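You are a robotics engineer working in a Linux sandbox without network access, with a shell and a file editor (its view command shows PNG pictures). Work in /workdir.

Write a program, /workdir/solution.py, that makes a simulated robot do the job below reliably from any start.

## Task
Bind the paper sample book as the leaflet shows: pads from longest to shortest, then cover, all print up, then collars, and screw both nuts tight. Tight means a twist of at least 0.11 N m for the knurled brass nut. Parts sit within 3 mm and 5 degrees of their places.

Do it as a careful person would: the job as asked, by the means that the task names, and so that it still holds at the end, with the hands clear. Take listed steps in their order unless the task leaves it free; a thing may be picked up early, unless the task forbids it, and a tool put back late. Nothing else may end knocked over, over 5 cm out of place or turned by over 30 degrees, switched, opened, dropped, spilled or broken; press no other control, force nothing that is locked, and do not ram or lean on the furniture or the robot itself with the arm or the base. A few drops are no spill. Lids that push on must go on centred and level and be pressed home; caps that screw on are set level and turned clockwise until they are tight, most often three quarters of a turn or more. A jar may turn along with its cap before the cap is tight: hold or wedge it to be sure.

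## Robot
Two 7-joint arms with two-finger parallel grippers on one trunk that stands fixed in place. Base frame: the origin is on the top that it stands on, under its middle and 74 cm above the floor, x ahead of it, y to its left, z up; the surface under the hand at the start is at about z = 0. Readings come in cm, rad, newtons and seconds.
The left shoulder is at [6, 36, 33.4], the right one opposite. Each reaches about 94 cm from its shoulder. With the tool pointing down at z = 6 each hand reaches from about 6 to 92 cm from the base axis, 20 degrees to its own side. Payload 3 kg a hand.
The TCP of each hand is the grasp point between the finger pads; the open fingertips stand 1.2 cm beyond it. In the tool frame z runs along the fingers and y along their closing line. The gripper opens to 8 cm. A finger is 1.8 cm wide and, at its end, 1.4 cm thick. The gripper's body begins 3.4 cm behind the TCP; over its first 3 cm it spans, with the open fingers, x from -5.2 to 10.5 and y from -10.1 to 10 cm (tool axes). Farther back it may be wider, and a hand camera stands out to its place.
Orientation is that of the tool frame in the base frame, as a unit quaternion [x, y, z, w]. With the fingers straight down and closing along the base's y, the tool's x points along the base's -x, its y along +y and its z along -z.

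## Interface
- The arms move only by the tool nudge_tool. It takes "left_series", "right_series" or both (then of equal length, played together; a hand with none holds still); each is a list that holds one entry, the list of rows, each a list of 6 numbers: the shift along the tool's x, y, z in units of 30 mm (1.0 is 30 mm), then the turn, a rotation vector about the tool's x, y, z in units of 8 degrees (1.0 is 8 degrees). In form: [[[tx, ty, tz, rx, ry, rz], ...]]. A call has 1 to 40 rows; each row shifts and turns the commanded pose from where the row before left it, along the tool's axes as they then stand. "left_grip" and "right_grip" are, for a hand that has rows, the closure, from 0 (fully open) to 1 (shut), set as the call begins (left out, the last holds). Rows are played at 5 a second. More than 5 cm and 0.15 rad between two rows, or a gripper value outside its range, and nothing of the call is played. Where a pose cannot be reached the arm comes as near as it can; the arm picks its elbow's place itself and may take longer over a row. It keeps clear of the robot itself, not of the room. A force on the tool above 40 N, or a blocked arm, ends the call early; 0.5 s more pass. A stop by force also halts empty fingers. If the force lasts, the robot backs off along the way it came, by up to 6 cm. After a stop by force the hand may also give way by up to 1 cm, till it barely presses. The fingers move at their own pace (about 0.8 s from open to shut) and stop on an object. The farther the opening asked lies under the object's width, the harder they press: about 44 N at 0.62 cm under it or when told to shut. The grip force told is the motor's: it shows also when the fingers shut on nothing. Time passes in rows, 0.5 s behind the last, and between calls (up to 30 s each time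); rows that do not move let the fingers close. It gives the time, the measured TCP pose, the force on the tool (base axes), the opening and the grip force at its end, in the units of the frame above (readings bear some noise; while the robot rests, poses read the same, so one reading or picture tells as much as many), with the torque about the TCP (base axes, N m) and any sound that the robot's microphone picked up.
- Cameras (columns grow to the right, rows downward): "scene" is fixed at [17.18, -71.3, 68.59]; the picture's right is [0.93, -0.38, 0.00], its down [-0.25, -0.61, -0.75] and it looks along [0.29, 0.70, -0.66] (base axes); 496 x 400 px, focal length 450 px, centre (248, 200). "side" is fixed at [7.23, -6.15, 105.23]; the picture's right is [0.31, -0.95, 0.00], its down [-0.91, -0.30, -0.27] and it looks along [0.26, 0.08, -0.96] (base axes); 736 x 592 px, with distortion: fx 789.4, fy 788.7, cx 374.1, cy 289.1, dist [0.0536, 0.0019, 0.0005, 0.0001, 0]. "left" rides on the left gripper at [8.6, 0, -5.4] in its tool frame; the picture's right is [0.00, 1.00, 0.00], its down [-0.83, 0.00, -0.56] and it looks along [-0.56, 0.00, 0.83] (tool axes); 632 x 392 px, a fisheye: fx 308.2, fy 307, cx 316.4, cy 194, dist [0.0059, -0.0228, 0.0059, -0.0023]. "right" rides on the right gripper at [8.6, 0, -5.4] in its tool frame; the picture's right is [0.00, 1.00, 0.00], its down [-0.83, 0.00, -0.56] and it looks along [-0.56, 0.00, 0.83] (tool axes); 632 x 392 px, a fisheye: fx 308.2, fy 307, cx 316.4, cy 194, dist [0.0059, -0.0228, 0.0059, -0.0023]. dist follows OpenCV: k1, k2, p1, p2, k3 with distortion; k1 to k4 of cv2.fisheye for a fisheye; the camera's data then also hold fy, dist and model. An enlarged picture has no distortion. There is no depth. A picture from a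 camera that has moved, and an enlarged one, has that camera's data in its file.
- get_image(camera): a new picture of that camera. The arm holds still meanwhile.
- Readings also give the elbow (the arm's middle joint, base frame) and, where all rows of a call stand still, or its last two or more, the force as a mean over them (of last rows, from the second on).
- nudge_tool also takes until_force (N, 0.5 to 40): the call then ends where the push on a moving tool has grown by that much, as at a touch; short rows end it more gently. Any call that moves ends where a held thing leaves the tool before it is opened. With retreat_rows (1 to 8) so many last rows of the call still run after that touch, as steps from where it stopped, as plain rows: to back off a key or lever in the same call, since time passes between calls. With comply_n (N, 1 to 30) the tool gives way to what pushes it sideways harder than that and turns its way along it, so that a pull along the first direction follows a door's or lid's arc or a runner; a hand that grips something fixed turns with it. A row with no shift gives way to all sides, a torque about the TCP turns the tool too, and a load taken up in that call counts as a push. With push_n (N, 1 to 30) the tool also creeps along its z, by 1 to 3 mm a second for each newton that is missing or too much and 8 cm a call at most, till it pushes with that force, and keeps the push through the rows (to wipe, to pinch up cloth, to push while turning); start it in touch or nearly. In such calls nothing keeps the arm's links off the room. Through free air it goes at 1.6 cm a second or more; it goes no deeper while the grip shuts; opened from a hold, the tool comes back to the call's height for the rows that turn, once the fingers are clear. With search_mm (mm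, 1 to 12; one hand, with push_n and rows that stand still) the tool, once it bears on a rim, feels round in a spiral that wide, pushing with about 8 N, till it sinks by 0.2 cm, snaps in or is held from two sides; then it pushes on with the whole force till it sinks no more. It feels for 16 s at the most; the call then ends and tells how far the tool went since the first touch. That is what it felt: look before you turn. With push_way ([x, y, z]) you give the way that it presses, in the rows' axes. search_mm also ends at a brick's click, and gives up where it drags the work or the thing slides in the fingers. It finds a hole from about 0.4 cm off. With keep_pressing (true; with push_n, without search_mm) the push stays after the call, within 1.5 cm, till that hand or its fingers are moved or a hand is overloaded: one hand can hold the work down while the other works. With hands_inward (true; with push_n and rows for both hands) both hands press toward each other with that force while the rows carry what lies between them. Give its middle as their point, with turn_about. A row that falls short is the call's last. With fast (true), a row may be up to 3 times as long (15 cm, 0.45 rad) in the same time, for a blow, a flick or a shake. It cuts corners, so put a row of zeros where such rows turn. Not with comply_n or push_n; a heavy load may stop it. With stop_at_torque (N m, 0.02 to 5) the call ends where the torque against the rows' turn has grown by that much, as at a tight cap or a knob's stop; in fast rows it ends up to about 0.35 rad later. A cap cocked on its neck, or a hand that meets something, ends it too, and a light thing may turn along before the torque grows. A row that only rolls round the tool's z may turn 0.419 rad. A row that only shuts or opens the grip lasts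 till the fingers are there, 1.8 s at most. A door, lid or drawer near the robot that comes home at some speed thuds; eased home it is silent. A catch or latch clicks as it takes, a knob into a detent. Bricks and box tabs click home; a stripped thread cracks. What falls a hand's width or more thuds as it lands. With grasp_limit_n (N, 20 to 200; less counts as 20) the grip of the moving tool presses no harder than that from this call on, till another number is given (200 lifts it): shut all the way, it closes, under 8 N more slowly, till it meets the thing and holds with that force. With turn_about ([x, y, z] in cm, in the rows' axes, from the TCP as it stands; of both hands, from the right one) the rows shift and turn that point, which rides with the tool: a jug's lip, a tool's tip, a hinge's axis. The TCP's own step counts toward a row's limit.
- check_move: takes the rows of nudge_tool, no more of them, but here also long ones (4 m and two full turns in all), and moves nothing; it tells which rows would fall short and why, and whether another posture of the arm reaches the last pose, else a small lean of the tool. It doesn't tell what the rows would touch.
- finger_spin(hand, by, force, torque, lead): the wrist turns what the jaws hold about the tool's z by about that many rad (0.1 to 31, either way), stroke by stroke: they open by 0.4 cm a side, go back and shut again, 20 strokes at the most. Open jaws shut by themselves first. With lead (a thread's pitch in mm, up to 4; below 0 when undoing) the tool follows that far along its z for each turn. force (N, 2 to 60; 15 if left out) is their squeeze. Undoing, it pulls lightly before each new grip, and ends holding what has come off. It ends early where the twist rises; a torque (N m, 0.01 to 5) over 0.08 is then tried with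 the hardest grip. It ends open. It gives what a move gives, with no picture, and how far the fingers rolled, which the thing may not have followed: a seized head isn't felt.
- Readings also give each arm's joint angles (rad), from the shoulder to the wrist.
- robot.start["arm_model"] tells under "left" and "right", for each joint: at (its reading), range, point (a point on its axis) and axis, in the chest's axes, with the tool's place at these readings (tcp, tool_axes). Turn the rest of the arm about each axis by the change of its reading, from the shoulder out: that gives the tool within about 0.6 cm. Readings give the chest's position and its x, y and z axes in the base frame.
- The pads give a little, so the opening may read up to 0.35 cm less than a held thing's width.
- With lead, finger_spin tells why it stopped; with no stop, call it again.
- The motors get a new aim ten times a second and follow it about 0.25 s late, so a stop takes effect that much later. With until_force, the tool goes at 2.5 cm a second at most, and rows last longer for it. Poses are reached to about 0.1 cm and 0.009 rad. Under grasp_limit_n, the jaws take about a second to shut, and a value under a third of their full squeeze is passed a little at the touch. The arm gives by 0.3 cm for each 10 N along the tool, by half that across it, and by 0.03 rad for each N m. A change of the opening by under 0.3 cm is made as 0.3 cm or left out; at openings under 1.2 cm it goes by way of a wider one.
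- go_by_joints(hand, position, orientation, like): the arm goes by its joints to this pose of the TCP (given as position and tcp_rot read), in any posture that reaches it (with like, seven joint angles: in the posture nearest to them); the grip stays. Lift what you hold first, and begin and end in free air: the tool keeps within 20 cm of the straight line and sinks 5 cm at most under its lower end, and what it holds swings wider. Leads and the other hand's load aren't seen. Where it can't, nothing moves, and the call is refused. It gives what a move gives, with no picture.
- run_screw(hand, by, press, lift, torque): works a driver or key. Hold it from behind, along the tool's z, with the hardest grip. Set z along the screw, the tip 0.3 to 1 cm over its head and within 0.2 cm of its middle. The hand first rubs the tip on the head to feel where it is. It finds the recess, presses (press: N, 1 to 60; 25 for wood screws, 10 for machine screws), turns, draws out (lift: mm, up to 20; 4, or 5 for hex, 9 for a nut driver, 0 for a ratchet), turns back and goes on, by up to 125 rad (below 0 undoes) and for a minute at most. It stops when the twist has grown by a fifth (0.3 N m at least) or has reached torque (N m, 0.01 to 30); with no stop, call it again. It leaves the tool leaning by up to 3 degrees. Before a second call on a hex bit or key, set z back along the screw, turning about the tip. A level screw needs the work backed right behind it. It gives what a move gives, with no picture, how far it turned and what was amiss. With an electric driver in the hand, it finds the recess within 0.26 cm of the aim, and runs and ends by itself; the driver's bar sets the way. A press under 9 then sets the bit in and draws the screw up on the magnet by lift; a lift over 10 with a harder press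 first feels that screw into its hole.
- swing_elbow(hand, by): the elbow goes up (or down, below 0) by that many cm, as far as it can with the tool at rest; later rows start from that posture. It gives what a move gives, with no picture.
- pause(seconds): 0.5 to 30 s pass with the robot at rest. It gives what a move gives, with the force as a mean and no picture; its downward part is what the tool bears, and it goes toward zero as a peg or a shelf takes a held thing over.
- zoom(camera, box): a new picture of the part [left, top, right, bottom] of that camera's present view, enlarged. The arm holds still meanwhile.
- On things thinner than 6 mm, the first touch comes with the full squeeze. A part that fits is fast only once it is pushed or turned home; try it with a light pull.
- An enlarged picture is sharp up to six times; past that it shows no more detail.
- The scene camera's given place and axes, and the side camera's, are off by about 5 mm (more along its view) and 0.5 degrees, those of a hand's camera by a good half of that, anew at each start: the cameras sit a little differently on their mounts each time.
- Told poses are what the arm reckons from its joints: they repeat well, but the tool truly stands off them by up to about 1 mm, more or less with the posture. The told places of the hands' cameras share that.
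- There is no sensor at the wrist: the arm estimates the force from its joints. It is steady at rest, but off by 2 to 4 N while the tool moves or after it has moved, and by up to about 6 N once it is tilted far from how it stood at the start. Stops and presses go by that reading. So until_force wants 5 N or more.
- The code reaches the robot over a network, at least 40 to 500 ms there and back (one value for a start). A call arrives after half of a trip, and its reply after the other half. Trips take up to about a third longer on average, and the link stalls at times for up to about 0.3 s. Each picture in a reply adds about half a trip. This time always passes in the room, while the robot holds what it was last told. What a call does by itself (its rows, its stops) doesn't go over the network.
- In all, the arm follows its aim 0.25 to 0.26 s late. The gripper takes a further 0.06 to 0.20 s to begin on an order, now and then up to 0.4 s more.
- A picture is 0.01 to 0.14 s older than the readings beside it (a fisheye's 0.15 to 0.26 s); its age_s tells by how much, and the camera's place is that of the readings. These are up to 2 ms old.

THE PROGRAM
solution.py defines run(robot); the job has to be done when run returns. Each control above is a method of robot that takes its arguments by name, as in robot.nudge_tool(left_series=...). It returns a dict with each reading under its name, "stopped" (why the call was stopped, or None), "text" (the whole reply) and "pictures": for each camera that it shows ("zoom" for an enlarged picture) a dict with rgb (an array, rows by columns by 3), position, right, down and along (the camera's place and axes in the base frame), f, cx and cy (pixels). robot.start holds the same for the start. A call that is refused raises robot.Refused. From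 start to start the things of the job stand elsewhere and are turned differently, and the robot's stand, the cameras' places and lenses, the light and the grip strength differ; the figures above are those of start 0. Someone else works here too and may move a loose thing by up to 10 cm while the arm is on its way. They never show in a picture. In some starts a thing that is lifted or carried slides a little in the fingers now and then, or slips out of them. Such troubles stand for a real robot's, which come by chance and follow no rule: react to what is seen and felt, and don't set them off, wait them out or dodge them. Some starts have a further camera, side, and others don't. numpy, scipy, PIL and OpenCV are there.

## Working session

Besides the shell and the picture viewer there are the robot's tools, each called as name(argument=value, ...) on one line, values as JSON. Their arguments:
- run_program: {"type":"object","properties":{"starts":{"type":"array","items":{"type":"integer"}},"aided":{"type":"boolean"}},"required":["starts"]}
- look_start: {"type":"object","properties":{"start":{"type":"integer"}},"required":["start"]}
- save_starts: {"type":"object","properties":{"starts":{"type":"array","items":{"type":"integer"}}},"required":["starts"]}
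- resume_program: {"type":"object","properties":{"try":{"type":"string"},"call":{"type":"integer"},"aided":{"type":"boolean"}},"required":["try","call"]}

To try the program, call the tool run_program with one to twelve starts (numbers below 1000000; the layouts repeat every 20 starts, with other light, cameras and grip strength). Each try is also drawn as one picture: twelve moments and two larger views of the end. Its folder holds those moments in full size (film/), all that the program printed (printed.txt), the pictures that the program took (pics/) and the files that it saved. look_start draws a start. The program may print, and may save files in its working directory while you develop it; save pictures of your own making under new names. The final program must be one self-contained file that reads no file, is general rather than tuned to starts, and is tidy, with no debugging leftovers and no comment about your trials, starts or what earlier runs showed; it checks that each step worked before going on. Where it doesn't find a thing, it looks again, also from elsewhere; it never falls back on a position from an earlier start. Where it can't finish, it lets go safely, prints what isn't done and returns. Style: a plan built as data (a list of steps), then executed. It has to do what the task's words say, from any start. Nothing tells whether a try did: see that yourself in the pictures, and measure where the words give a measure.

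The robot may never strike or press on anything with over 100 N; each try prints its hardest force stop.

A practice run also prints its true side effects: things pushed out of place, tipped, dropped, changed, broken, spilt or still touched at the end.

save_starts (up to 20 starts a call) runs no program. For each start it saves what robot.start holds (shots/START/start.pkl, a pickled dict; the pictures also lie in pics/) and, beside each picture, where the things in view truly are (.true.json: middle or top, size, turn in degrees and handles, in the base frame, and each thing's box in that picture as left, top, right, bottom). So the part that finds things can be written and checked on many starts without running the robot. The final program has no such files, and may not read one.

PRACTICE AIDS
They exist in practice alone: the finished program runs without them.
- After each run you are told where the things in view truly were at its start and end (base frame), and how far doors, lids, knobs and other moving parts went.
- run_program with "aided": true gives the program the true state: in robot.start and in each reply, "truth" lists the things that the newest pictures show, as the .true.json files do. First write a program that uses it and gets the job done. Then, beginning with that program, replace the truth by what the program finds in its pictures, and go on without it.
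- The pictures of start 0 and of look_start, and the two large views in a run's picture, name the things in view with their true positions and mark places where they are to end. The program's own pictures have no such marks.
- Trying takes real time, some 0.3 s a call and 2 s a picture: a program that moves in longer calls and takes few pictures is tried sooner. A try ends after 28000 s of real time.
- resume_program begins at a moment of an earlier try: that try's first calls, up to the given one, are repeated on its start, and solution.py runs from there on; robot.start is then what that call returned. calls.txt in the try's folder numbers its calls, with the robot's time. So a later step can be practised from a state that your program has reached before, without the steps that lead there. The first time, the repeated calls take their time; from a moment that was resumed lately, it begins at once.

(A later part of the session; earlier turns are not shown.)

run_program(starts=[266,232,235,238,242,243,286,250])

```text
start 266: the program ran to its end; ended at 1337 s after 936 calls; force stops 0; side effects: none; picture: runs/061_start266/film.png
truly, at the start (base frame, cm): back board with posts middle [29.5, 7.0, 3.9], turned -90.0 degrees; purple paper pad middle [31.4, 34.1, 1.9], turned -89.0 degrees; blue paper pad middle [41.1, -22.7, 1.9], turned -89.0 degrees; green paper pad middle [23.9, -23.0, 1.9], turned -89.0 degrees; yellow paper pad middle [48.6, 34.5, 1.9], turned -89.0 degrees; orange paper pad middle [49.7, -22.5, 1.9], turned -89.0 degrees; red paper pad middle [22.8, 34.0, 1.9], turned -89.0 degrees; pink paper pad middle [40.0, 34.3, 1.9], turned -89.0 degrees; white paper pad middle [32.5, -22.9, 1.9], turned -89.0 degrees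; front cover middle [44.0, 15.5, 1.8], turned -90.0 degrees; steel collar middle [39.2, -7.9, 0.4], turned 150.0 degrees; steel collar middle [49.6, 13.6, 0.4], turned -99.0 degrees; knurled brass nut middle [49.5, 19.5, 0.7], turned 167.0 degrees; knurled brass nut middle [38.9, 2.9, 0.7], turned 19.0 degrees; sample book leaflet middle [62.4, 6.2, 13.3], turned -89.0 degrees; left pad board middle [35.7, 34.2, 0.8], turned -89.0 degrees
truly, at the end (base frame, cm): back board with posts middle [29.3, 6.9, 3.9], turned -91.0 degrees; purple paper pad middle [29.4, 7.1, 1.0], turned -92.0 degrees; blue paper pad middle [29.4, 7.8, 1.6], turned -92.0 degrees; green paper pad middle [29.4, 8.5, 2.2], turned -92.0 degrees; yellow paper pad middle [29.3, 9.2, 2.8], turned -92.0 degrees; orange paper pad middle [29.4, 9.9, 3.3], turned -92.0 degrees; red paper pad middle [29.4, 10.6, 3.9], turned -92.0 degrees; pink paper pad middle [29.5, 11.3, 4.5], turned -92.0 degrees; white paper pad middle [29.4, 12.0, 5.1], turned -92.0 degrees; front cover middle [29.5, 12.7, 5.6], turned -92.0 degrees; steel collar middle [31.4, 15.7, 6.1], turned 87.0 degrees; steel collar middle [27.8, 15.8, 6.1], turned -153.0 degrees; knurled brass nut middle [27.8, 15.8, 7.2], turned 13.0 degrees; knurled brass nut middle [31.4, 15.7, 7.2], turned 178.0 degrees; teal t-shirt middle [43.3, -53.0, 3.0], its own corners (two of the hem, then the upper outer ends) [[35.6, -50.9, 0.2], [42.2, -55.9, 0.5], [42.1, -61.6, 0.1], [37.8, -44.1, 0.1]], the middle of its top edge [53.2, -55.5, 0.9], 18% lying open
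The first nut turns no further under a twist of 0.43 N m.
The second nut turns no further under a twist of 0.19 N m.
The first nut turns no further under a twist of 0.56 N m.
The second nut turns no further under a twist of 0.31 N m.
The book is bound and both nuts are tight.

start 232: the program ran to its end; ended at 1279 s after 938 calls; force stops 0; side effects: none; picture: runs/061_start232/film.png
truly, at the start (base frame, cm): back board with posts middle [29.5, 2.0, 3.9], turned -90.0 degrees; purple paper pad middle [32.2, 30.5, 1.9], turned -90.0 degrees; blue paper pad middle [40.8, -26.5, 1.9], turned -90.0 degrees; green paper pad middle [23.6, -26.5, 1.9], turned -90.0 degrees; yellow paper pad middle [49.4, 30.5, 1.9], turned -90.0 degrees; orange paper pad middle [49.4, -26.5, 1.9], turned -90.0 degrees; red paper pad middle [23.6, 30.5, 1.9], turned -90.0 degrees; pink paper pad middle [40.8, 30.5, 1.9], turned -90.0 degrees; white paper pad middle [32.2, -26.5, 1.9], turned -90.0 degrees; front cover middle [44.0, 10.5, 1.8], turned -90.0 degrees; steel collar middle [43.8, 17.0, 0.4], turned 70.0 degrees; steel collar middle [49.7, 16.1, 0.4], turned -142.0 degrees; knurled brass nut middle [38.9, -6.5, 0.7], turned -7.0 degrees; knurled brass nut middle [49.3, 2.7, 0.9], turned -86.0 degrees; sample book leaflet middle [62.6, 2.0, 13.3], turned -90.0 degrees; left pad board middle [36.5, 30.5, 0.8], turned -90.0 degrees
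truly, at the end (base frame, cm): back board with posts middle [29.9, 2.3, 3.9], turned -93.0 degrees; purple paper pad middle [29.9, 2.5, 1.0], turned -93.0 degrees; blue paper pad middle [29.9, 3.2, 1.6], turned -93.0 degrees; green paper pad middle [30.0, 3.9, 2.2], turned -93.0 degrees; yellow paper pad middle [30.0, 4.5, 2.8], turned -93.0 degrees; orange paper pad middle [30.1, 5.3, 3.3], turned -93.0 degrees; red paper pad middle [30.1, 6.0, 3.9], turned -93.0 degrees; pink paper pad middle [30.1, 6.7, 4.5], turned -92.0 degrees; white paper pad middle [30.2, 7.4, 5.1], turned -92.0 degrees; front cover middle [30.2, 8.1, 5.6], turned -92.0 degrees; steel collar middle [28.5, 11.2, 6.1], turned 115.0 degrees; steel collar middle [32.0, 11.0, 6.1], turned 174.0 degrees; knurled brass nut middle [28.5, 11.1, 7.2], turned -154.0 degrees; knurled brass nut middle [32.1, 11.0, 7.2], turned -60.0 degrees; teal t-shirt middle [43.4, -58.0, 3.0], its own corners (two of the hem, then the upper outer ends) [[35.6, -55.9, 0.2], [42.2, -60.9, 0.5], [42.1, -66.6, 0.1], [37.8, -49.1, 0.1]], the middle of its top edge [53.2, -60.5, 0.9], 18% lying open
The first nut turns no further under a twist of 0.48 N m.
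The second nut turns no further under a twist of 0.22 N m.
The first nut turns no further under a twist of 0.43 N m.
The second nut turns no further under a twist of 0.37 N m.
The book is bound and both nuts are tight.

start 235: the program ran to its end; ended at 1360 s after 875 calls; force stops 0; side effects: none; picture: runs/061_start235/film.png
truly, at the start (base frame, cm): back board with posts middle [29.5, 2.0, 3.9], turned -90.0 degrees; purple paper pad middle [31.4, 29.2, 1.9], turned -89.0 degrees; blue paper pad middle [41.3, -27.6, 1.9], turned -89.0 degrees; green paper pad middle [24.1, -28.0, 1.9], turned -89.0 degrees; yellow paper pad middle [48.6, 29.6, 1.9], turned -89.0 degrees; orange paper pad middle [49.9, -27.4, 1.9], turned -89.0 degrees; red paper pad middle [22.8, 29.0, 1.9], turned -89.0 degrees; pink paper pad middle [40.0, 29.4, 1.9], turned -89.0 degrees; white paper pad middle [32.7, -27.8, 1.9], turned -89.0 degrees; front cover middle [44.8, 10.9, 1.8], turned -88.0 degrees; steel collar middle [39.6, -6.1, 0.4], turned 129.0 degrees; steel collar middle [39.5, -2.8, 0.4], turned 25.0 degrees; knurled brass nut middle [48.6, 1.4, 1.5], turned -94.0 degrees; knurled brass nut middle [45.2, -13.2, 0.7], turned 174.0 degrees; left pad board middle [35.6, 29.3, 0.8], turned -89.0 degrees; sample book leaflet middle [62.4, 1.4, 13.3], turned -89.0 degrees
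truly, at the end (base frame, cm): back board with posts middle [29.6, 2.4, 3.9], turned -92.0 degrees; purple paper pad middle [29.6, 2.6, 1.0], turned -92.0 degrees; blue paper pad middle [29.6, 3.3, 1.6], turned -92.0 degrees; green paper pad middle [29.6, 4.0, 2.2], turned -92.0 degrees; yellow paper pad middle [29.7, 4.7, 2.8], turned -92.0 degrees; orange paper pad middle [29.7, 5.4, 3.4], turned -92.0 degrees; red paper pad middle [29.8, 6.1, 3.9], turned -93.0 degrees; pink paper pad middle [29.8, 6.8, 4.5], turned -93.0 degrees; white paper pad middle [29.8, 7.5, 5.1], turned -93.0 degrees; front cover middle [29.8, 8.2, 5.6], turned -93.0 degrees; steel collar middle [28.1, 11.3, 6.1], turned 79.0 degrees; steel collar middle [31.7, 11.1, 6.1], turned -20.0 degrees; knurled brass nut middle [31.8, 11.1, 7.2], turned 89.0 degrees; knurled brass nut middle [28.2, 11.3, 7.2], turned 14.0 degrees; teal t-shirt middle [43.3, -58.0, 3.0], its own corners (two of the hem, then the upper outer ends) [[35.6, -55.9, 0.2], [42.2, -60.9, 0.5], [42.1, -66.6, 0.1], [37.8, -49.1, 0.1]], the middle of its top edge [53.2, -60.5, 0.9], 18% lying open
The first nut turns no further under a twist of 0.32 N m.
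The second nut turns no further under a twist of 0.21 N m.
The first nut turns no further under a twist of 0.37 N m.
The second nut turns no further under a twist of 0.27 N m.
The book is bound and both nuts are tight.

start 238: the program ran to its end; ended at 1366 s after 1024 calls; force stops 0; side effects: none; picture: runs/061_start238/film.png
truly, at the start (base frame, cm): back board with posts middle [29.5, -3.0, 3.9], turned -90.0 degrees; purple paper pad middle [31.9, 26.1, 1.9], turned -89.0 degrees; blue paper pad middle [41.0, -30.8, 1.9], turned -90.0 degrees; green paper pad middle [23.8, -31.0, 1.9], turned -89.0 degrees; yellow paper pad middle [49.1, 26.3, 1.9], turned -89.0 degrees; orange paper pad middle [49.6, -30.7, 1.9], turned -89.0 degrees; red paper pad middle [23.3, 26.0, 1.9], turned -89.0 degrees; pink paper pad middle [40.5, 26.2, 1.9], turned -89.0 degrees; white paper pad middle [32.4, -30.9, 1.9], turned -89.0 degrees; front cover middle [44.0, 5.5, 1.8], turned -90.0 degrees; steel collar middle [41.7, -1.7, 1.2], turned 47.0 degrees; steel collar middle [39.6, -5.6, 0.8], turned -109.0 degrees; knurled brass nut middle [48.8, -2.4, 0.7], turned 133.0 degrees; knurled brass nut middle [46.2, -15.1, 1.5], turned -54.0 degrees; left pad board middle [36.2, 26.1, 0.8], turned -90.0 degrees; sample book leaflet middle [62.6, -2.1, 13.3], turned -89.0 degrees
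truly, at the end (base frame, cm): back board with posts middle [29.9, -2.8, 3.9], turned -92.0 degrees; purple paper pad middle [29.9, -2.7, 1.0], turned -92.0 degrees; blue paper pad middle [29.9, -1.9, 1.6], turned -93.0 degrees; green paper pad middle [29.9, -1.3, 2.2], turned -93.0 degrees; yellow paper pad middle [30.0, -0.6, 2.8], turned -93.0 degrees; orange paper pad middle [30.0, 0.2, 3.3], turned -93.0 degrees; red paper pad middle [30.1, 0.9, 3.9], turned -93.0 degrees; pink paper pad middle [30.1, 1.5, 4.5], turned -93.0 degrees; white paper pad middle [30.1, 2.2, 5.1], turned -93.0 degrees; front cover middle [30.2, 3.0, 5.6], turned -93.0 degrees; steel collar middle [28.5, 6.1, 6.1], turned -35.0 degrees; steel collar middle [32.1, 5.9, 6.1], turned -157.0 degrees; knurled brass nut middle [32.1, 5.9, 7.2], turned -62.0 degrees; knurled brass nut middle [28.5, 6.0, 7.2], turned 155.0 degrees; teal t-shirt middle [43.4, -63.0, 3.0], its own corners (two of the hem, then the upper outer ends) [[35.6, -60.9, 0.2], [42.2, -65.9, 0.5], [42.1, -71.6, 0.1], [37.8, -54.1, 0.1]], the middle of its top edge [53.2, -65.5, 0.9], 18% lying open
put on the first collar: the collar is no longer where it was
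The first nut turns no further under a twist of 0.33 N m.
The second nut turns no further under a twist of 0.21 N m.
The first nut turns no further under a twist of 0.24 N m.
The second nut turns no further under a twist of 0.18 N m.
The book is bound and both nuts are tight.

start 242: the program ran to its end; ended at 1543 s after 1000 calls; force stops 1, the hardest at 40 N; side effects: none; picture: runs/061_start242/film.png
truly, at the start (base frame, cm): back board with posts middle [29.5, 2.0, 3.9], turned -90.0 degrees; purple paper pad middle [32.2, 30.5, 1.9], turned -90.0 degrees; blue paper pad middle [40.8, -26.5, 1.9], turned -90.0 degrees; green paper pad middle [23.6, -26.5, 1.9], turned -90.0 degrees; yellow paper pad middle [49.4, 30.5, 1.9], turned -90.0 degrees; orange paper pad middle [49.4, -26.5, 1.9], turned -90.0 degrees; red paper pad middle [23.6, 30.5, 1.9], turned -90.0 degrees; pink paper pad middle [40.8, 30.5, 1.9], turned -90.0 degrees; white paper pad middle [32.2, -26.5, 1.9], turned -90.0 degrees; front cover middle [45.3, 10.7, 1.8], turned -93.0 degrees; steel collar middle [40.1, -5.1, 0.7], turned -91.0 degrees; steel collar middle [42.8, -8.5, 1.2], turned -74.0 degrees; knurled brass nut middle [48.1, -3.8, 1.5], turned -80.0 degrees; knurled brass nut middle [42.0, 2.9, 1.5], turned -87.0 degrees; sample book leaflet middle [62.6, 2.0, 13.3], turned -90.0 degrees; left pad board middle [36.5, 30.5, 0.8], turned -90.0 degrees
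truly, at the end (base frame, cm): back board with posts middle [29.7, 2.4, 3.9], turned -93.0 degrees; purple paper pad middle [29.7, 2.6, 1.0], turned -93.0 degrees; blue paper pad middle [29.7, 3.3, 1.6], turned -93.0 degrees; green paper pad middle [29.7, 4.1, 2.2], turned -93.0 degrees; yellow paper pad middle [29.8, 4.7, 2.8], turned -93.0 degrees; orange paper pad middle [29.8, 5.5, 3.3], turned -93.0 degrees; red paper pad middle [29.8, 6.1, 3.9], turned -93.0 degrees; pink paper pad middle [29.9, 6.9, 4.5], turned -93.0 degrees; white paper pad middle [30.0, 7.6, 5.1], turned -93.0 degrees; front cover middle [29.9, 8.3, 5.6], turned -93.0 degrees; steel collar middle [31.9, 11.2, 6.1], turned -20.0 degrees; steel collar middle [28.3, 11.4, 6.1], turned -109.0 degrees; knurled brass nut middle [28.3, 11.3, 7.2], turned 125.0 degrees; knurled brass nut middle [31.9, 11.1, 7.2], turned 55.0 degrees; teal t-shirt middle [43.4, -58.0, 3.0], its own corners (two of the hem, then the upper outer ends) [[35.6, -55.9, 0.2], [42.2, -60.9, 0.5], [42.1, -66.6, 0.1], [37.8, -49.1, 0.1]], the middle of its top edge [53.2, -60.5, 0.9], 18% lying open
put on the cover: the cover sticks on the posts
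The first nut turns no further under a twist of 0.51 N m.
tighten the second nut: the left hand did not get through: stopped in row 12 (left hand): the force on the tool passed its limit at 40 N (the readings are from after the stop); the commanded pose is now the measured one
The second nut turns no further under a twist of 0.15 N m.
The first nut turns no further under a twist of 0.35 N m.
The second nut turns no further under a twist of 0.29 N m.
The book is bound and both nuts are tight.

start 243: the program ran to its end; ended at 1151 s after 847 calls; force stops 0; side effects: none; picture: runs/061_start243/film.png
truly, at the start (base frame, cm): back board with posts middle [29.5, 2.0, 3.9], turned -90.0 degrees; purple paper pad middle [32.2, 30.5, 1.9], turned -90.0 degrees; blue paper pad middle [40.8, -26.5, 1.9], turned -90.0 degrees; green paper pad middle [23.6, -26.5, 1.9], turned -90.0 degrees; yellow paper pad middle [49.4, 30.5, 1.9], turned -90.0 degrees; orange paper pad middle [49.4, -26.5, 1.9], turned -90.0 degrees; red paper pad middle [23.6, 30.5, 1.9], turned -90.0 degrees; pink paper pad middle [40.8, 30.5, 1.9], turned -90.0 degrees; white paper pad middle [32.2, -26.5, 1.9], turned -90.0 degrees; front cover middle [44.0, 10.5, 1.8], turned -90.0 degrees; steel collar middle [39.7, 2.6, 0.7], turned 87.0 degrees; steel collar middle [49.0, -12.7, 0.4], turned 134.0 degrees; knurled brass nut middle [49.0, -4.4, 0.7], turned 35.0 degrees; knurled brass nut middle [38.3, -3.2, 0.7], turned -31.0 degrees; sample book leaflet middle [62.6, 2.0, 13.3], turned -90.0 degrees; left pad board middle [36.5, 30.5, 0.8], turned -90.0 degrees
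truly, at the end (base frame, cm): back board with posts middle [29.5, 2.4, 3.9], turned -91.0 degrees; purple paper pad middle [29.5, 2.6, 1.0], turned -91.0 degrees; blue paper pad middle [29.5, 3.3, 1.6], turned -91.0 degrees; green paper pad middle [29.5, 4.0, 2.2], turned -91.0 degrees; yellow paper pad middle [29.6, 4.6, 2.8], turned -91.0 degrees; orange paper pad middle [29.5, 5.3, 3.4], turned -91.0 degrees; red paper pad middle [29.5, 6.0, 4.0], turned -91.0 degrees; pink paper pad middle [29.6, 6.7, 4.6], turned -91.0 degrees; white paper pad middle [29.6, 7.4, 5.2], turned -91.0 degrees; front cover middle [29.6, 8.2, 5.6], turned -91.0 degrees; steel collar middle [31.5, 11.1, 6.2], turned -64.0 degrees; steel collar middle [27.9, 11.2, 6.2], turned 94.0 degrees; knurled brass nut middle [27.9, 11.2, 7.8], turned 75.0 degrees; knurled brass nut middle [36.0, 3.7, 1.0], turned -16.0 degrees; teal t-shirt middle [43.3, -58.0, 3.0], its own corners (two of the hem, then the upper outer ends) [[35.6, -55.9, 0.2], [42.2, -60.9, 0.5], [42.1, -66.6, 0.1], [37.8, -49.1, 0.1]], the middle of its top edge [53.2, -60.5, 0.9], 18% lying open
put on the blue pad: the blue pad slipped out of the fingers
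put on the blue pad: the blue pad slipped out of the fingers
put on the second nut: the nut slipped out of the fingers
  return _methods._mean(a, axis=axis, dtype=dtype,
  ret = ret.dtype.type(ret / rcount)
put on the second nut: the nut is no longer where it was
put on the second nut: the nut is no longer where it was
put on the second nut: the nut is no longer where it was
put on the second nut: the nut is no longer where it was
put on the second nut: the nut is no longer where it was
put on the second nut: the nut is no longer where it was
put on the second nut: the nut is no longer where it was
Not done: put on the second nut; run the first nut down; run the second nut down; make room for the left arm; tighten the first nut; tighten the second nut; retighten the first nut; retighten the second nut; leave the book at its place

start 286: the program ran to its end; ended at 1671 s after 1042 calls; force stops 1, the hardest at 40 N; side effects: none; picture: runs/061_start286/film.png
truly, at the start (base frame, cm): back board with posts middle [29.5, 7.0, 3.9], turned -90.0 degrees; purple paper pad middle [31.4, 34.1, 1.9], turned -89.0 degrees; blue paper pad middle [41.1, -22.7, 1.9], turned -89.0 degrees; green paper pad middle [23.9, -23.0, 1.9], turned -89.0 degrees; yellow paper pad middle [48.6, 34.5, 1.9], turned -89.0 degrees; orange paper pad middle [49.7, -22.5, 1.9], turned -89.0 degrees; red paper pad middle [22.8, 34.0, 1.9], turned -89.0 degrees; pink paper pad middle [40.0, 34.3, 1.9], turned -89.0 degrees; white paper pad middle [32.5, -22.8, 1.9], turned -89.0 degrees; front cover middle [44.0, 15.5, 1.8], turned -90.0 degrees; steel collar middle [39.2, -7.9, 0.4], turned 150.0 degrees; steel collar middle [49.5, 13.6, 0.4], turned -99.0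 degrees; knurled brass nut middle [49.5, 19.5, 0.7], turned 167.0 degrees; knurled brass nut middle [38.9, 2.9, 0.7], turned 19.0 degrees; sample book leaflet middle [62.4, 6.2, 13.3], turned -89.0 degrees; cover board middle [44.0, 7.0, 0.8], turned -90.0 degrees
truly, at the end (base frame, cm): back board with posts middle [29.7, 6.9, 3.9], turned -92.0 degrees; purple paper pad middle [29.7, 7.1, 1.0], turned -92.0 degrees; blue paper pad middle [29.7, 7.8, 1.6], turned -92.0 degrees; green paper pad middle [29.7, 8.5, 2.2], turned -92.0 degrees; yellow paper pad middle [29.7, 9.2, 2.7], turned -92.0 degrees; orange paper pad middle [29.8, 10.0, 3.3], turned -92.0 degrees; red paper pad middle [29.8, 10.7, 3.9], turned -92.0 degrees; pink paper pad middle [29.8, 11.3, 4.5], turned -92.0 degrees; white paper pad middle [29.8, 12.1, 5.1], turned -93.0 degrees; front cover middle [29.8, 12.7, 5.6], turned -93.0 degrees; steel collar middle [31.7, 15.6, 6.1], turned 98.0 degrees; steel collar middle [28.2, 15.8, 6.1], turned -156.0 degrees; knurled brass nut middle [28.2, 15.8, 7.2], turned -34.0 degrees; knurled brass nut middle [31.7, 15.7, 7.2], turned 33.0 degrees; teal t-shirt middle [43.4, -53.0, 3.0], its own corners (two of the hem, then the upper outer ends) [[35.6, -50.9, 0.2], [42.2, -55.9, 0.5], [42.1, -61.6, 0.1], [37.8, -44.1, 0.1]], the middle of its top edge [53.2, -55.5, 0.9], 18% lying open
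put on the red pad: the red pad slipped out of the fingers
tighten the first nut: the left hand did not get through: stopped in row 6 (left hand): the force on the tool passed its limit at 40 N (the readings are from after the stop); the commanded pose is now the measured one
The first nut turns no further under a twist of 0.35 N m.
The second nut turns no further under a twist of 0.36 N m.
The first nut turns no further under a twist of 0.22 N m.
The second nut turns no further under a twist of 0.26 N m.
The book is bound and both nuts are tight.

start 250: the program ran to its end; ended at 1356 s after 1018 calls; force stops 0; side effects: none; picture: runs/061_start250/film.png
truly, at the start (base frame, cm): back board with posts middle [29.5, 2.0, 3.9], turned -90.0 degrees; purple paper pad middle [32.2, 30.5, 1.9], turned -90.0 degrees; blue paper pad middle [40.8, -26.5, 1.9], turned -90.0 degrees; green paper pad middle [23.6, -26.5, 1.9], turned -90.0 degrees; yellow paper pad middle [49.4, 30.5, 1.9], turned -90.0 degrees; orange paper pad middle [49.4, -26.5, 1.9], turned -90.0 degrees; red paper pad middle [23.6, 30.5, 1.9], turned -90.0 degrees; pink paper pad middle [40.8, 30.5, 1.9], turned -90.0 degrees; white paper pad middle [32.2, -26.5, 1.9], turned -90.0 degrees; front cover middle [44.0, 10.5, 1.8], turned -90.0 degrees; steel collar middle [41.1, -12.5, 0.4], turned -54.0 degrees; steel collar middle [47.3, -1.8, 1.2], turned 77.0 degrees; knurled brass nut middle [49.8, 10.9, 0.7], turned 92.0 degrees; knurled brass nut middle [48.9, -13.0, 0.9], turned -146.0 degrees; sample book leaflet middle [62.6, 2.0, 13.3], turned -90.0 degrees; cover board middle [44.0, 2.0, 0.8], turned -90.0 degrees
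truly, at the end (base frame, cm): back board with posts middle [29.7, 2.1, 3.9], turned -92.0 degrees; purple paper pad middle [29.7, 2.3, 1.0], turned -92.0 degrees; blue paper pad middle [29.7, 3.0, 1.6], turned -92.0 degrees; green paper pad middle [29.8, 3.7, 2.2], turned -92.0 degrees; yellow paper pad middle [29.8, 4.4, 2.8], turned -92.0 degrees; orange paper pad middle [29.8, 5.1, 3.3], turned -92.0 degrees; red paper pad middle [29.8, 5.8, 3.9], turned -93.0 degrees; pink paper pad middle [29.9, 6.5, 4.5], turned -93.0 degrees; white paper pad middle [29.9, 7.2, 5.1], turned -93.0 degrees; front cover middle [30.0, 7.9, 5.6], turned -93.0 degrees; steel collar middle [28.3, 11.0, 6.1], turned 171.0 degrees; steel collar middle [31.9, 10.9, 6.1], turned 30.0 degrees; knurled brass nut middle [28.3, 11.0, 7.2], turned -58.0 degrees; knurled brass nut middle [31.9, 10.8, 7.2], turned -49.0 degrees; teal t-shirt middle [43.4, -58.0, 3.0], its own corners (two of the hem, then the upper outer ends) [[35.6, -55.9, 0.2], [42.2, -60.9, 0.5], [42.1, -66.6, 0.1], [37.8, -49.1, 0.1]], the middle of its top edge [53.2, -60.5, 0.9], 18% lying open
The first nut turns no further under a twist of 0.41 N m.
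The second nut turns no further under a twist of 0.30 N m.
The first nut turns no further under a twist of 0.45 N m.
The second nut turns no further under a twist of 0.43 N m.
The book is bound and both nuts are tight.
```

```bash
cd /workdir; grep -n "STEP 13" -A135 runs/061_start243/log.txt | grep -v "travel<\|chk-no\|open<\|go_by_j" | cut -c1-175; grep -h "== END" runs/061_*/log.txt; ls runs/061_start243/pics | tail -30; ls runs/061_start243/pics | wc -l
```

```text
628:== STEP 13 put on the second nut calls 632 clock 919 real 1278
631-  fit158 match_posts<find_book<survey s0.79 [29.70 11.29 7.47] y88.9 T0.0 0.1s 
632-  survey159 4.9s m[29.5 2.1]90 p[36.5 -26.3]-0 p[36.5 30.7]-0 c[43.9 2.1]90 l[60.1 2.0]-90 book [29.63 11.08 7.47] 89.4
635-  boards [('[36.46 -26.35]', np.float64(-0.0)), ('[36.51 30.66]', np.float64(-0.1)), ('[43.98 2.07]', np.float64(89.5))]
636-  fit160 examine<confirm_place<find_small_part s0.88 [38.22 -3.20 0.76] y0.0 T0.2 0.1s 
637-  share [('nut', 0.88, '[38.2 -3.2 0.8]')]
638-  fit161 refine<examine<confirm_place s0.88 [38.22 -3.20 0.76] y0.0 T0.2 0.0s 
639-  refined nut 0.88 [38.22 -3.20 0.72] y0.0 T0.0
640-  grasp 0.6s left nut ('cost 0.00', '[0.00 0.00 0.96]', 'pitch 0', '[0.00 0.00 -1.00]', np.float64(2.8))
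642-  fit162 last_look<pick_up<fetch s0.89 [38.25 -3.22 0.72] y0.0 T0.0 0.1s 
643-  #654 l settle<take<pick_up t934.4 r1293 [38.22 -3.27 3.26] y-0 p-0 o2.76/0 F[2 1 1] M[-0.36 0.33 0.24]    
644-  #655 l feel<take<pick_up t937.9 r1295 [38.20 -3.34 1.66] y-0 p-0 o2.76/0 F[2 2 2] M[-0.24 0.33 0.03]    
645-  #656 l close<grip<take t939.0 r1296 [38.22 -3.29 1.66] y-0 p-0 o1.68/25 F[2 1 2] M[-0.40 0.43 0.10]    
646-  #657 l lift<pick_up<fetch t940.8 r1299 [38.18 -3.33 5.23] y-0 p-0 o1.68/25 F[2 2 0] M[-0.46 0.34 -0.17]    
648-!! SETBACK the nut slipped out of the fingers
649-  #661 l clear_hand<clear_hands t943.8 r1303 [34.89 7.43 9.29] y26 p-0 o0.00/19 F[3 1 2] M[-0.43 0.19 -0.03]    
650-  #663 l rise<clear_hand<clear_hands t945.9 r1304 [34.92 7.44 14.01] y26 p-0 o0.00/19 F[1 2 -0] M[-0.53 0.22 -0.05]    
654-  fit163 match_posts<find_book<survey s0.77 [29.68 11.31 7.47] y88.9 T0.0 0.1s 
655-  survey164 5.6s m[29.5 2.1]90 p[36.4 -26.3]-0 p[36.5 30.7]-0 c[43.9 2.1]90 l[60.1 2.0]-90 book [29.63 11.08 7.47] 89.4
658-  boards [('[36.44 -26.27]', np.float64(-0.1)), ('[36.48 30.70]', np.float64(-0.0)), ('[43.91 2.13]', np.float64(89.8))]
659-  fit165 examine<confirm_place<find_small_part s0.31 [35.52 7.13 1.36] y26.5 T6.7 0.1s 
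660-  share [('nut', 0.5, '[32.9 6.0 6.6]')]
661-  fit166 refine<examine<confirm_place s0.44 [32.98 6.19 6.38] y-121.7 T30.2 0.0s 
662-  refined nut 0.48 [33.26 6.55 5.55] y-121.7 T0.0
665-  share [('nut', np.float64(1.05), '[36.0 3.7 1.1]')]
666-  swept 16s [('nut', '[36.00 3.70 1.06]', 1)]
669-  boards [('[36.44 -26.27]', np.float64(-0.1)), ('[36.48 30.70]', np.float64(-0.0)), ('[43.91 2.13]', np.float64(89.8))]
670-  fit167 examine<confirm_place<find_small_part s0.91 [35.97 3.71 1.01] y-0.0 T0.1 0.1s 
671-  share [('nut', 0.91, '[36.0 3.7 1.0]')]
672-  fit168 refine<examine<confirm_place s0.91 [35.97 3.71 1.01] y-0.0 T0.1 0.0s 
673-  refined nut 0.91 [35.97 3.71 1.02] y-0.0 T0.0
674-  grasp 0.5s left nut ('cost 0.00', '[0.00 0.00 0.96]', 'pitch 0', '[0.00 0.00 -1.00]', np.float64(2.8))
676-  fit169 last_look<pick_up<fetch s0.33 [35.97 3.70 1.02] y-0.0 T0.0 0.1s 
677-!! SETBACK the nut is no longer where it was
678-  #706 l rise<clear_hand<clear_hands t991.9 r1354 [35.94 3.65 13.91] y-0 p0 o2.81/0 F[2 1 -0] M[-0.28 0.29 -0.01]    
682-  fit170 match_posts<find_book<survey s0.75 [29.71 11.33 7.47] y89.0 T0.0 0.1s 
683-  survey171 6.3s m[29.5 2.2]90 p[36.5 -26.3]-0 p[36.5 30.7]-0 c[44.0 2.1]90 l[60.1 2.1]-90 book [29.63 11.08 7.47] 89.4
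686-  boards [('[36.49 -26.28]', np.float64(-0.0)), ('[36.52 30.72]', np.float64(-0.0)), ('[43.95 2.14]', np.float64(89.7))]
687-  fit172 examine<confirm_place<find_small_part s0.91 [35.97 3.70 1.02] y0.0 T0.1 0.1s 
688-  share [('nut', 0.91, '[36.0 3.7 1.0]')]
689-  fit173 refine<examine<confirm_place s0.91 [35.97 3.70 1.02] y0.0 T0.1 0.0s 
690-  refined nut 0.91 [35.97 3.71 1.02] y0.0 T0.0
691-  grasp 0.5s left nut ('cost 0.00', '[0.00 0.00 0.96]', 'pitch 0', '[0.00 0.00 -1.00]', np.float64(2.8))
693-  fit174 last_look<pick_up<fetch s0.38 [35.46 4.44 1.02] y-0.0 T0.0 0.1s 
694-!! SETBACK the nut is no longer where it was
695-  #729 l rise<clear_hand<clear_hands t1017.8 r1376 [35.91 3.67 13.91] y-0 p0 o2.81/0 F[1 1 0] M[-0.24 0.08 -0.12]    
699-  fit175 match_posts<find_book<survey s0.78 [29.70 11.28 7.47] y88.9 T0.0 0.1s 
700-  survey176 6.5s m[29.5 2.1]90 p[36.4 -26.3]-0 p[36.5 30.7]-0 c[43.9 2.1]90 l[60.1 2.0]-90 book [29.63 11.08 7.47] 89.4
703-  boards [('[36.42 -26.33]', np.float64(-0.1)), ('[36.47 30.68]', np.float64(-0.1)), ('[43.95 2.09]', np.float64(89.7))]
704-  fit177 examine<confirm_place<find_small_part s0.89 [36.00 3.69 1.00] y0.0 T0.6 0.1s 
705-  share [('nut', 0.89, '[36.0 3.7 1.0]')]
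706-  fit178 refine<examine<confirm_place s0.89 [36.00 3.69 1.00] y0.0 T0.6 0.0s 
707-  refined nut 0.89 [35.99 3.69 1.02] y0.0 T0.0
708-  grasp 0.6s left nut ('cost 0.00', '[0.00 0.00 0.96]', 'pitch 0', '[0.00 0.00 -1.00]', np.float64(2.8))
710-  fit179 last_look<pick_up<fetch s0.33 [35.95 3.68 1.02] y-0.0 T0.0 0.1s 
711-!! SETBACK the nut is no longer where it was
712-  #752 l rise<clear_hand<clear_hands t1043.3 r1399 [35.96 3.77 13.97] y0 p0 o2.81/0 F[0 1 -0] M[-0.27 0.06 -0.15]    
716-  fit180 match_posts<find_book<survey s0.79 [29.67 11.25 7.47] y88.9 T0.0 0.1s 
717-  survey181 6.5s m[29.5 2.1]90 p[36.5 -26.4]-0 p[36.5 30.6]-0 c[44.0 2.0]90 l[60.0 2.0]-90 book [29.63 11.08 7.47] 89.4
720-  boards [('[36.47 -26.37]', np.float64(-0.0)), ('[36.47 30.59]', np.float64(-0.1)), ('[43.96 2.05]', np.float64(89.8))]
721-  fit182 examine<confirm_place<find_small_part s0.89 [35.99 3.69 1.02] y0.0 T0.6 0.1s 
722-  share [('nut', 0.89, '[36.0 3.7 1.0]')]
723-  fit183 refine<examine<confirm_place s0.89 [35.99 3.69 1.02] y0.0 T0.6 0.0s 
724-  refined nut 0.89 [35.98 3.69 1.02] y0.0 T0.0
725-  grasp 0.6s left nut ('cost 0.00', '[0.00 0.00 0.96]', 'pitch 0', '[0.00 0.00 -1.00]', np.float64(2.8))
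727-  fit184 last_look<pick_up<fetch s0.40 [35.93 3.68 1.02] y0.0 T0.0 0.1s 
728-!! SETBACK the nut is no longer where it was
729-  #775 l rise<clear_hand<clear_hands t1068.7 r1422 [35.99 3.83 14.00] y0 p0 o2.81/0 F[1 0 -0] M[-0.31 0.10 -0.21]    
733-  fit185 match_posts<find_book<survey s0.78 [29.66 11.30 7.47] y89.0 T0.0 0.1s 
734-  survey186 6.1s m[29.4 2.1]90 p[36.4 -26.3]-0 p[36.4 30.7]-0 c[43.9 2.1]90 l[60.0 2.0]-90 book [29.63 11.08 7.47] 89.4
737-  boards [('[36.42 -26.28]', np.float64(-0.1)), ('[36.43 30.68]', np.float64(-0.1)), ('[43.87 2.11]', np.float64(89.8))]
738-  fit187 examine<confirm_place<find_small_part s0.80 [36.00 3.70 1.01] y0.0 T0.7 0.1s 
739-  share [('nut', 0.8, '[36.0 3.7 1.0]')]
740-  fit188 refine<examine<confirm_place s0.80 [36.00 3.70 1.01] y0.0 T0.7 0.0s 
741-  refined nut 0.79 [35.99 3.70 1.02] y0.0 T0.0
742-  grasp 0.5s left nut ('cost 0.00', '[0.00 0.00 0.96]', 'pitch 0', '[0.00 0.00 -1.00]', np.float64(2.8))
744-  fit189 last_look<pick_up<fetch s0.34 [35.97 3.69 1.02] y0.0 T0.0 0.1s 
745-!! SETBACK the nut is no longer where it was
746-  #798 l rise<clear_hand<clear_hands t1094.2 r1444 [35.97 3.76 13.97] y0 p-0 o2.81/0 F[1 2 -1] M[-0.52 0.17 -0.05]    
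750-  fit190 match_posts<find_book<survey s0.78 [29.70 11.26 7.47] y88.9 T0.0 0.1s 
751-  survey191 6.1s m[29.5 2.1]90 p[36.4 -26.4]-0 p[36.5 30.6]-0 c[44.0 2.0]90 l[60.1 2.0]-90 book [29.63 11.08 7.47] 89.4
754-  boards [('[36.41 -26.37]', np.float64(-0.1)), ('[36.50 30.63]', np.float64(-0.0)), ('[43.95 2.05]', np.float64(89.7))]
755-  fit192 examine<confirm_place<find_small_part s0.91 [35.97 3.71 1.02] y0.0 T0.1 0.1s 
756-  share [('nut', 0.91, '[36.0 3.7 1.0]')]
757-  fit193 refine<examine<confirm_place s0.91 [35.97 3.71 1.02] y0.0 T0.1 0.0s 
758-  refined nut 0.92 [35.97 3.71 1.02] y0.0 T0.0
759-  grasp 0.5s left nut ('cost 0.00', '[0.00 0.00 0.96]', 'pitch 0', '[0.00 0.00 -1.00]', np.float64(2.8))
761-  fit194 last_look<pick_up<fetch s0.38 [35.98 3.69 1.02] y-0.0 T0.0 0.1s 
762-!! SETBACK the nut is no longer where it was
763-  #821 l rise<clear_hand<clear_hands t1119.7 r1466 [36.04 3.83 14.04] y-0 p0 o2.81/0 F[1 0 1] M[-0.23 0.05 0.01]    
== END real 3844 rss 195 MB
== END real 4607 rss 195 MB
== END real 3976 rss 195 MB
== END real 4523 rss 194 MB
== END real 1490 rss 200 MB
== END real 4111 rss 195 MB
== END real 3994 rss 194 MB
== END real 5549 rss 203 MB
848_zoom.json
848_zoom.png
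855_left.json
855_left.png
856_zoom.json
856_zoom.png
860_zoom.json
860_zoom.png
861_left.json
861_left.png
865_zoom.json
865_zoom.png
866_left.json
866_left.png
871_zoom.json
871_zoom.png
878_left.json
878_left.png
879_zoom.json
879_zoom.png
883_zoom.json
883_zoom.png
884_left.json
884_left.png
889_zoom.json
889_zoom.png
890_left.json
890_left.png
895_zoom.json
895_zoom.png
448
```

```bash
cd /workdir; cat src/d_vision.py
```

```text
# ------------------------------------------------------------------------------------ vision

Match = namedtuple("Match", "pose score")

FIXED = 1e-3
LOOSE = (1, 1, 1, 12, 12, 6)
ROUGHLY = (0.3, 0.3, 0.3, 12, 12, 12)
LEVEL = (1, 1, 1, FIXED, FIXED, 4)
LYING_FLAT = (1, 1, FIXED, FIXED, FIXED, 4)


class View:
    """A picture with its camera. `free` marks the pixels that the hand itself does not cover."""

    def __init__(self, rgb, camera, focal, centre, dist=None):
        self.rgb, self.camera, self.focal, self.centre, self.dist = rgb, camera, focal, centre, dist
        self.free = np.ones(rgb.shape[:2], np.uint8)

    def project(self, points):
        d = (np.asarray(points, float) - self.camera.p) @ self.camera.R
        if self.dist is None:
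            return self.centre + self.focal * d[..., :2] / np.maximum(d[..., 2:], 0.05)
        theta = np.arctan2(np.linalg.norm(d[..., :2], axis=-1, keepdims=True), d[..., 2:])
        theta = np.minimum(theta, 1.4)
        bent = theta * (1 + sum(k * theta ** (2 * i + 2) for i, k in enumerate(self.dist)))
        return self.centre + self.focal * bent * unit(d[..., :2])

    def scale_at(self, point):
        """Pixels per cm."""
        across = self.project(point + 0.1 * self.camera.R[:, :2].T) - self.project(point)
        return 10 * np.linalg.norm(across, axis=1).min()

    def point_at(self, pixel, z):
        ray = self.camera.R @ np.append((pixel - self.centre) / self.focal, 1)
        return self.camera.p + ray * (z - self.camera.p[2]) / ray[2]

    @staticmethod
    def sample(image, pixels):
        if len(pixels) == 0:
            return np.zeros(0)
        grid = np.asarray(pixels, np.float32).reshape(len(pixels), -1, 2)
        values = cv2.remap(image, grid[..., 0], grid[..., 1], cv2.INTER_LINEAR)
        return values.reshape(np.shape(pixels)[:-1] + image.shape[2:])

    def sees(self, points):
        return self.sample(self.free, self.project(points)) > 0

    def cover(self, corners):
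        """Mark what lies within the outline of these points as hidden."""
        outline = cv2.convexHull(np.clip(self.project(corners), -4000, 4000).astype(np.int32))
        cv2.fillConvexPoly(self.free, outline, 0)

    def without(self, outlines):
        view = View(self.rgb, self.camera, self.focal, self.centre, self.dist)
        view.free = self.free.copy()
        for corners in outlines:
            view.cover(corners)
        return view

    def from_above(self, middle, size, scale):
        """The same sight as a camera that looks straight down would have it, at so many pixels per cm."""
        camera = Pose(self.camera.p, np.diag([1.0, -1.0, -1.0]))
        width, height = (np.array(size) * scale).astype(int)
        centre = np.array([width, height]) / 2 - scale * ((middle - camera.p) @ camera.R)[:2]
        u, v = np.meshgrid(np.arange(width) - width / 2, np.arange(height) - height / 2)
        pixels = self.project(middle + (u[..., None] * X - v[..., None] * Y) / scale)
        blur = 0.4 * self.scale_at(middle) / scale
        rgb = cv2.GaussianBlur(self.rgb, (0, 0), blur) if blur > 0.5 else self.rgb
        view = View(self.sample(rgb, pixels), camera, np.full(2, scale * (camera.p[2] - middle[2])), centre)
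        view.free = self.sample(self.free, pixels)
        return view

    @cached_property
    def edge_field(self):
        """Squared colour gradient, as a vector at twice its angle so that the sign drops out."""
        image = cv2.GaussianBlur(np.log(self.rgb.astype(np.float32) + 20), (0, 0), 0.9)
        grey = image.mean(axis=2, keepdims=True)
        image = grey + 1.6 * (image - grey)
        gx, gy = (cv2.Sobel(image, cv2.CV_32F, *d, scale=1 / 8) for d in ((1, 0), (0, 1)))
        field = np.dstack([(gx * gx - gy * gy).sum(axis=2), 2 * (gx * gy).sum(axis=2)])
        return field * cv2.erode(self.free, np.ones((7, 7), np.uint8))[..., None]

    @cached_property
    def faint(self):
        """The gradient of an edge that is just worth noticing."""
        strength = np.sqrt(np.linalg.norm(self.edge_field, axis=2))
        return max(0.012, 2.5 * np.median(strength[strength > 0]))

    @cached_property
    def soft_field(self):
        """The edge field with all clear edges made alike, and a little blurred."""
        field = self.edge_field / (np.linalg.norm(self.edge_field, axis=2, keepdims=True) + self.faint ** 2)
        return cv2.split(cv2.GaussianBlur(field, (0, 0), 1.2))

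    @cached_property
    def tints(self):
        return tint(self.rgb)

    def colour_share(self, colour, points):
        alike = likeness(self.sample(self.tints, self.project(points)), colour)
        return np.average(alike, weights=self.sees(points) + 1e-6)

    def colour_contrast(self, thing, pose, rivals=()):
        """How much more a flat thing's colour shows just inside its outline than outside, and than rival colours."""
        t = np.linspace(-1, 1, 15)
        rim = np.array([(a, b, 0) for side in (-1, 1) for s in t for a, b in ((side, s), (s, side))])
        inside, outside = (pose @ (rim * (thing.half + margin)) for margin in (-0.6, 1.0))
        shares = [self.colour_share(colour, inside) for colour in (thing.colour, *rivals)]
        return 2 * shares[0] - max(shares) - 0.5 * self.colour_share(thing.colour, outside)

    def patch_of(self, colour, near):
        """The pixels of a patch of this colour: a large one, close to the point."""
        unlike = [np.square(self.tints - tint(other)).sum(axis=2) for other in (colour, *PALETTE)]
        mask = cv2.morphologyEx((unlike[0] == np.min(unlike, axis=0)) * self.free, cv2.MORPH_OPEN, np.ones((5, 5)))
        _, labels, stats, middles = cv2.connectedComponentsWithStats(mask)
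        scale = self.scale_at(near)
        areas, offsets = stats[:, 4] / scale ** 2, (middles - self.project(near)) / scale
        merit = np.minimum(areas, 60) / (36 + np.square(offsets).sum(axis=1))
        merit[0] = 0
        return np.argwhere(labels == merit.argmax())[:, ::-1]

    def drawn(self, shape, pose, anywhere=False):
        """The shape's visible edge points, their pixels and their normals in the picture."""
        edges = shape.visible_edges(pose.inverse @ self.camera.p)
        if not anywhere:
            edges = edges[self.sees(pose @ edges[:, :3])]
        points = pose @ edges[:, :3]
        pixels = self.project(points)
        along = unit(self.project(points + 0.02 * edges[:, 3:] @ pose.R.T) - pixels)
        return points, pixels, along[:, ::-1] * [1, -1]

    def nearest_edges(self, pixels, normals, reach):
        """Offsets along the normals to the likeliest edges within reach pixels, and how clear they are."""
        offsets = np.linspace(-reach, reach, 2 * int(reach + 1) + 1)
        field = self.sample(self.edge_field, pixels[:, None] + offsets[:, None] * normals[:, None])
        strength = np.sqrt(np.maximum(0, (field * doubled(normals)[:, None]).sum(axis=2)))
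        before, here, after = strength[:, :-2], strength[:, 1:-1], strength[:, 2:]
        clarity = here ** 2 / (here ** 2 + self.faint ** 2) * ((here >= before) & (here > after))
        best = (clarity * here ** 0.25 * np.exp(-1.5 * (offsets[1:-1] / reach) ** 2)).argmax(axis=1)
        at = np.arange(len(pixels)), best
        vertex = 0.5 * (before[at] - after[at]) / np.minimum(before[at] - 2 * here[at] + after[at], -1e-9)
        return offsets[best + 1] + np.clip(vertex, -0.5, 0.5) * (offsets[1] - offsets[0]), clarity[at]


def doubled(normals):
    return np.column_stack([normals[:, 0] ** 2 - normals[:, 1] ** 2, 2 * normals[:, 0] * normals[:, 1]])


def two_directions(normals):
    """Split edge points into those that run along the outline's main direction and the others."""
    directions = doubled(normals)
    major = directions @ directions.mean(axis=0) > 0
    return [major, ~major] if 0 < major.sum() < len(major) else [major | True] * 2


def tint(rgb):
    """Two axes of hue that hardly change with the light and, counting for little, the brightness."""
    rgb = np.asarray(rgb, np.float32)
    brightness = rgb.max(axis=-1, keepdims=True) + 30
    hue = rgb @ np.array([[0.71, -0.71, 0], [0.41, 0.41, -0.82]], np.float32).T / brightness
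    return np.concatenate([hue, 0.2 * np.log(brightness)], axis=-1)


def likeness(tints, colour):
    return np.exp(-0.5 * ((tints - tint(colour)) ** 2).sum(axis=-1) / 0.1 ** 2)


def fit(views, shape, pose, freedom, reach, axes=np.eye(3)):
    """Move the shape onto the edges in the views.

    freedom: the expected error of the given pose along (cm) and about (degrees) the axes.
    reach: how far (cm) to look for edges at first. The score is the share of edges confirmed.
    """
    stiffness = 1 / np.r_[freedom[:3], np.radians(freedom[3:])] ** 2
    scales = [view.scale_at(pose.p) for view in views]
    moved, score = np.zeros(6), 0.0
    for width in np.repeat(np.geomspace(max(reach, 0.07), 0.07, 4), 3):
        normal, gradient, confirmed = np.diag(stiffness), -stiffness * moved, []
        for view, scale in zip(views, scales):
            points, pixels, normals = view.drawn(shape, pose)
            if len(points) < 12:
                continue
            span = max(width * scale, 2.5)
            offsets, clarity = view.nearest_edges(pixels, normals, span)
            motions = [a for a in axes.T] + [np.cross(a, points - pose.p) for a in axes.T]
            J = np.column_stack([((view.project(points + 1e-3 * m) - pixels) * normals).sum(axis=1) * 1e3
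                                 for m in motions])
            weights = clarity / (1 + (2.5 * offsets / span) ** 2) / (0.5 * span) ** 2
            normal, gradient = normal + J.T @ (weights[:, None] * J), gradient + J.T @ (weights * offsets)
            close = clarity * np.exp(-0.5 * (offsets / max(0.035 * scale, 1.0)) ** 2)
            confirmed.append(0.5 * close.mean() + 0.5 * min(close[group].mean() for group in two_directions(normals)))
        if not confirmed:
            return Match(pose, 0.0)
        step = np.linalg.solve(normal, gradient)
        moved += step
        pose = Pose(pose.p + axes @ step[:3], Rotation.from_rotvec(axes @ step[3:]).as_matrix() @ pose.R)
        score = float(np.mean(confirmed))
    return Match(pose, score)


def poses_by_colour(views, thing, guess):
    """Poses in which a sheet would just cover the patches of its colour near the guess; the best first."""
    def pose_of(x):
        return Pose(x[:3], Rotation.from_euler("ZYX", 10 * x[3:], degrees=True).as_matrix())

    def misfit(x):
        corners = pose_of(x) @ thing.corners
        gaps = [((view.project(corners) @ compass).max(axis=0) - extent) / scale for view, extent, scale in patches]
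        return np.concatenate([*gaps, [3 * min(corners[:, 2].min(), 0)]])

    compass = circle((0, 0, 0), 1, 24)[:, :2].T
    patches = [(view, (view.patch_of(thing.colour, guess.p) @ compass).max(axis=0), view.scale_at(guess.p))
               for view in views]
    starts = [np.r_[guess.p[:2], 3, np.array(angles) / 10]
              for angles in itertools.product(guess.yaw + np.array([0, 60, 120]), (-25, 25), (-30, 30))]
    results = [least_squares(misfit, start, loss="soft_l1", f_scale=0.15, max_nfev=25) for start in starts]
    poses = [pose_of(result.x) for result in sorted(results, key=lambda result: result.cost)]
    return [pose if pose.tilt < 90 else overturned(pose) for pose in poses]


def holes_shown(view, thing, pose):
    """How clearly the holes of a sheet show where this pose has them."""
    return fit([view], Holes(), pose @ Pose(thing.mouth * (1, 1, -1)), (0.2, 0.2, FIXED, FIXED, FIXED, 2), 0.2).score


def shows_print(view, thing, pose):
    """Whether a sheet shows lettering toward the end that has no holes: a line with fine strokes all along it."""
    along, across = np.meshgrid(np.arange(0.3, 4.5, 0.05), np.arange(-2.2, 2.2, 0.05), indexing="ij")
    zone = pose @ np.dstack([along - thing.half[0], across, np.full_like(along, thing.half[2])])
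    image = np.log(view.sample(view.rgb, view.project(zone)).mean(axis=2) + 20)
    fine, coarse = (cv2.GaussianBlur(image, (0, 0), sigmaX=sigma, sigmaY=2) for sigma in (1, 5))
    return np.median(np.abs(fine - coarse), axis=1).max() > 0.018


def ridge_angle(view, middle):
    """The heading of a ridge on the knurl of an upright nut; any other ridge would do as well."""
    angles = np.radians(heading(view.camera.p - middle) + np.arange(-50, 50, 0.5))
    rim = middle + NUT.half[0] * np.column_stack([np.cos(angles), np.sin(angles), 0 * angles])
    side = view.sample(view.rgb, view.project(rim + np.linspace(-0.3, 0.5, 17)[:, None, None] * Z))
    edges = np.gradient(np.log(side.mean(axis=(0, 2)) + 20)) ** 2 * np.hanning(len(angles))
    return np.degrees(np.angle(edges @ np.exp(1j * RIDGES * angles))) / RIDGES


def sweep(view, shape, pose, colour=None):
    """Slide the shape, at the height and turn of the pose, over a view from above; gives a score for each pixel.

    Edges of both directions have to be there, so that a mere straight line scores low.
    """
    _, pixels, normals = view.drawn(shape, pose, anywhere=True)
    size = max(view.free.shape)
    offsets = np.round(np.clip(pixels - view.project(pose.p), -size, size)).astype(int)
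    half = np.abs(offsets).max() + 5
    directions, agreement = doubled(normals), []
    for group in two_directions(normals):
        kernel = np.zeros((2 * half + 1, 2 * half + 1, 2), np.float32)
        np.add.at(kernel, (offsets[group, 1] + half, offsets[group, 0] + half), directions[group] / group.sum())
        agreement.append(sum(correlate(*pair) for pair in zip(view.soft_field, cv2.split(kernel))))
    score = 0.65 * np.minimum(*agreement) + 0.35 * np.maximum(*agreement)
    if colour is not None:
        body = np.zeros(kernel.shape[:2], np.float32)
        cv2.fillConvexPoly(body, cv2.convexHull((offsets + half).astype(np.int32)), 1)
        ring = cv2.dilate(body, np.ones((11, 11))) - body
        score += 0.35 * correlate(likeness(view.tints, colour) * view.free, body / body.sum() - 0.5 * ring / ring.sum())
    return score


def correlate(image, kernel):
    return cv2.filter2D(image, -1, kernel, borderType=cv2.BORDER_CONSTANT)


def peak(view, score, pose):
    v, u = np.unravel_index(score.argmax(), score.shape)
    return Match(Pose(view.point_at(np.array([u, v]), pose.p[2]), pose.R), float(score[v, u]))


def search(view, shape, poses, colour, count, apart):
    """The likeliest places of the shape in a view from above; the poses give its heights and turns."""
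    scores = np.array([sweep(view, shape, pose, colour) for pose in poses])
    score, index = scores.max(axis=0), scores.argmax(axis=0)
    found = []
    for _ in range(count):
        v, u = np.unravel_index(score.argmax(), score.shape)
        found.append(peak(view, score, poses[index[v, u]]))
        cv2.circle(score, (int(u), int(v)), int(apart * view.scale_at(poses[0].p)), -9, -1)
    return found


def likeliest(view, shape, poses, colour=None, bonus=0.0):
    """Each of the poses, slid to where it suits a view from above best; the best first."""
    matches = [peak(view, sweep(view, shape, pose, colour) + bonus, pose) for pose in poses]
    return sorted(matches, key=lambda match: -match.score)


def best_of(matches):
    return max(matches, key=lambda match: match.score)


def identify(views, shape, poses, freedom, play, good, axes=np.eye(3), colour=None):
    """Fit the shape from the first pose. Unless that turns out good, try all poses, each slid by up to `play` cm."""
    best = fit(views, shape, poses[0], freedom, 0.25, axes)
    if best.score >= good:
        return best
    size = 2 * (np.linalg.norm(shape.half) + play) + 1
    patch = views[0].from_above(poses[0].p, (size, size), np.clip(200 / size, 9, 26))
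    near = np.zeros(patch.free.shape, np.float32)
    cv2.circle(near, (len(near) // 2,) * 2, int(play * len(near) / size), 1, -1)
    starts = likeliest(patch, shape, poses, colour, bonus=near)[:8]
    return best_of([best] + [fit(views, shape, start.pose, freedom, 0.25, axes) for start in starts])
```

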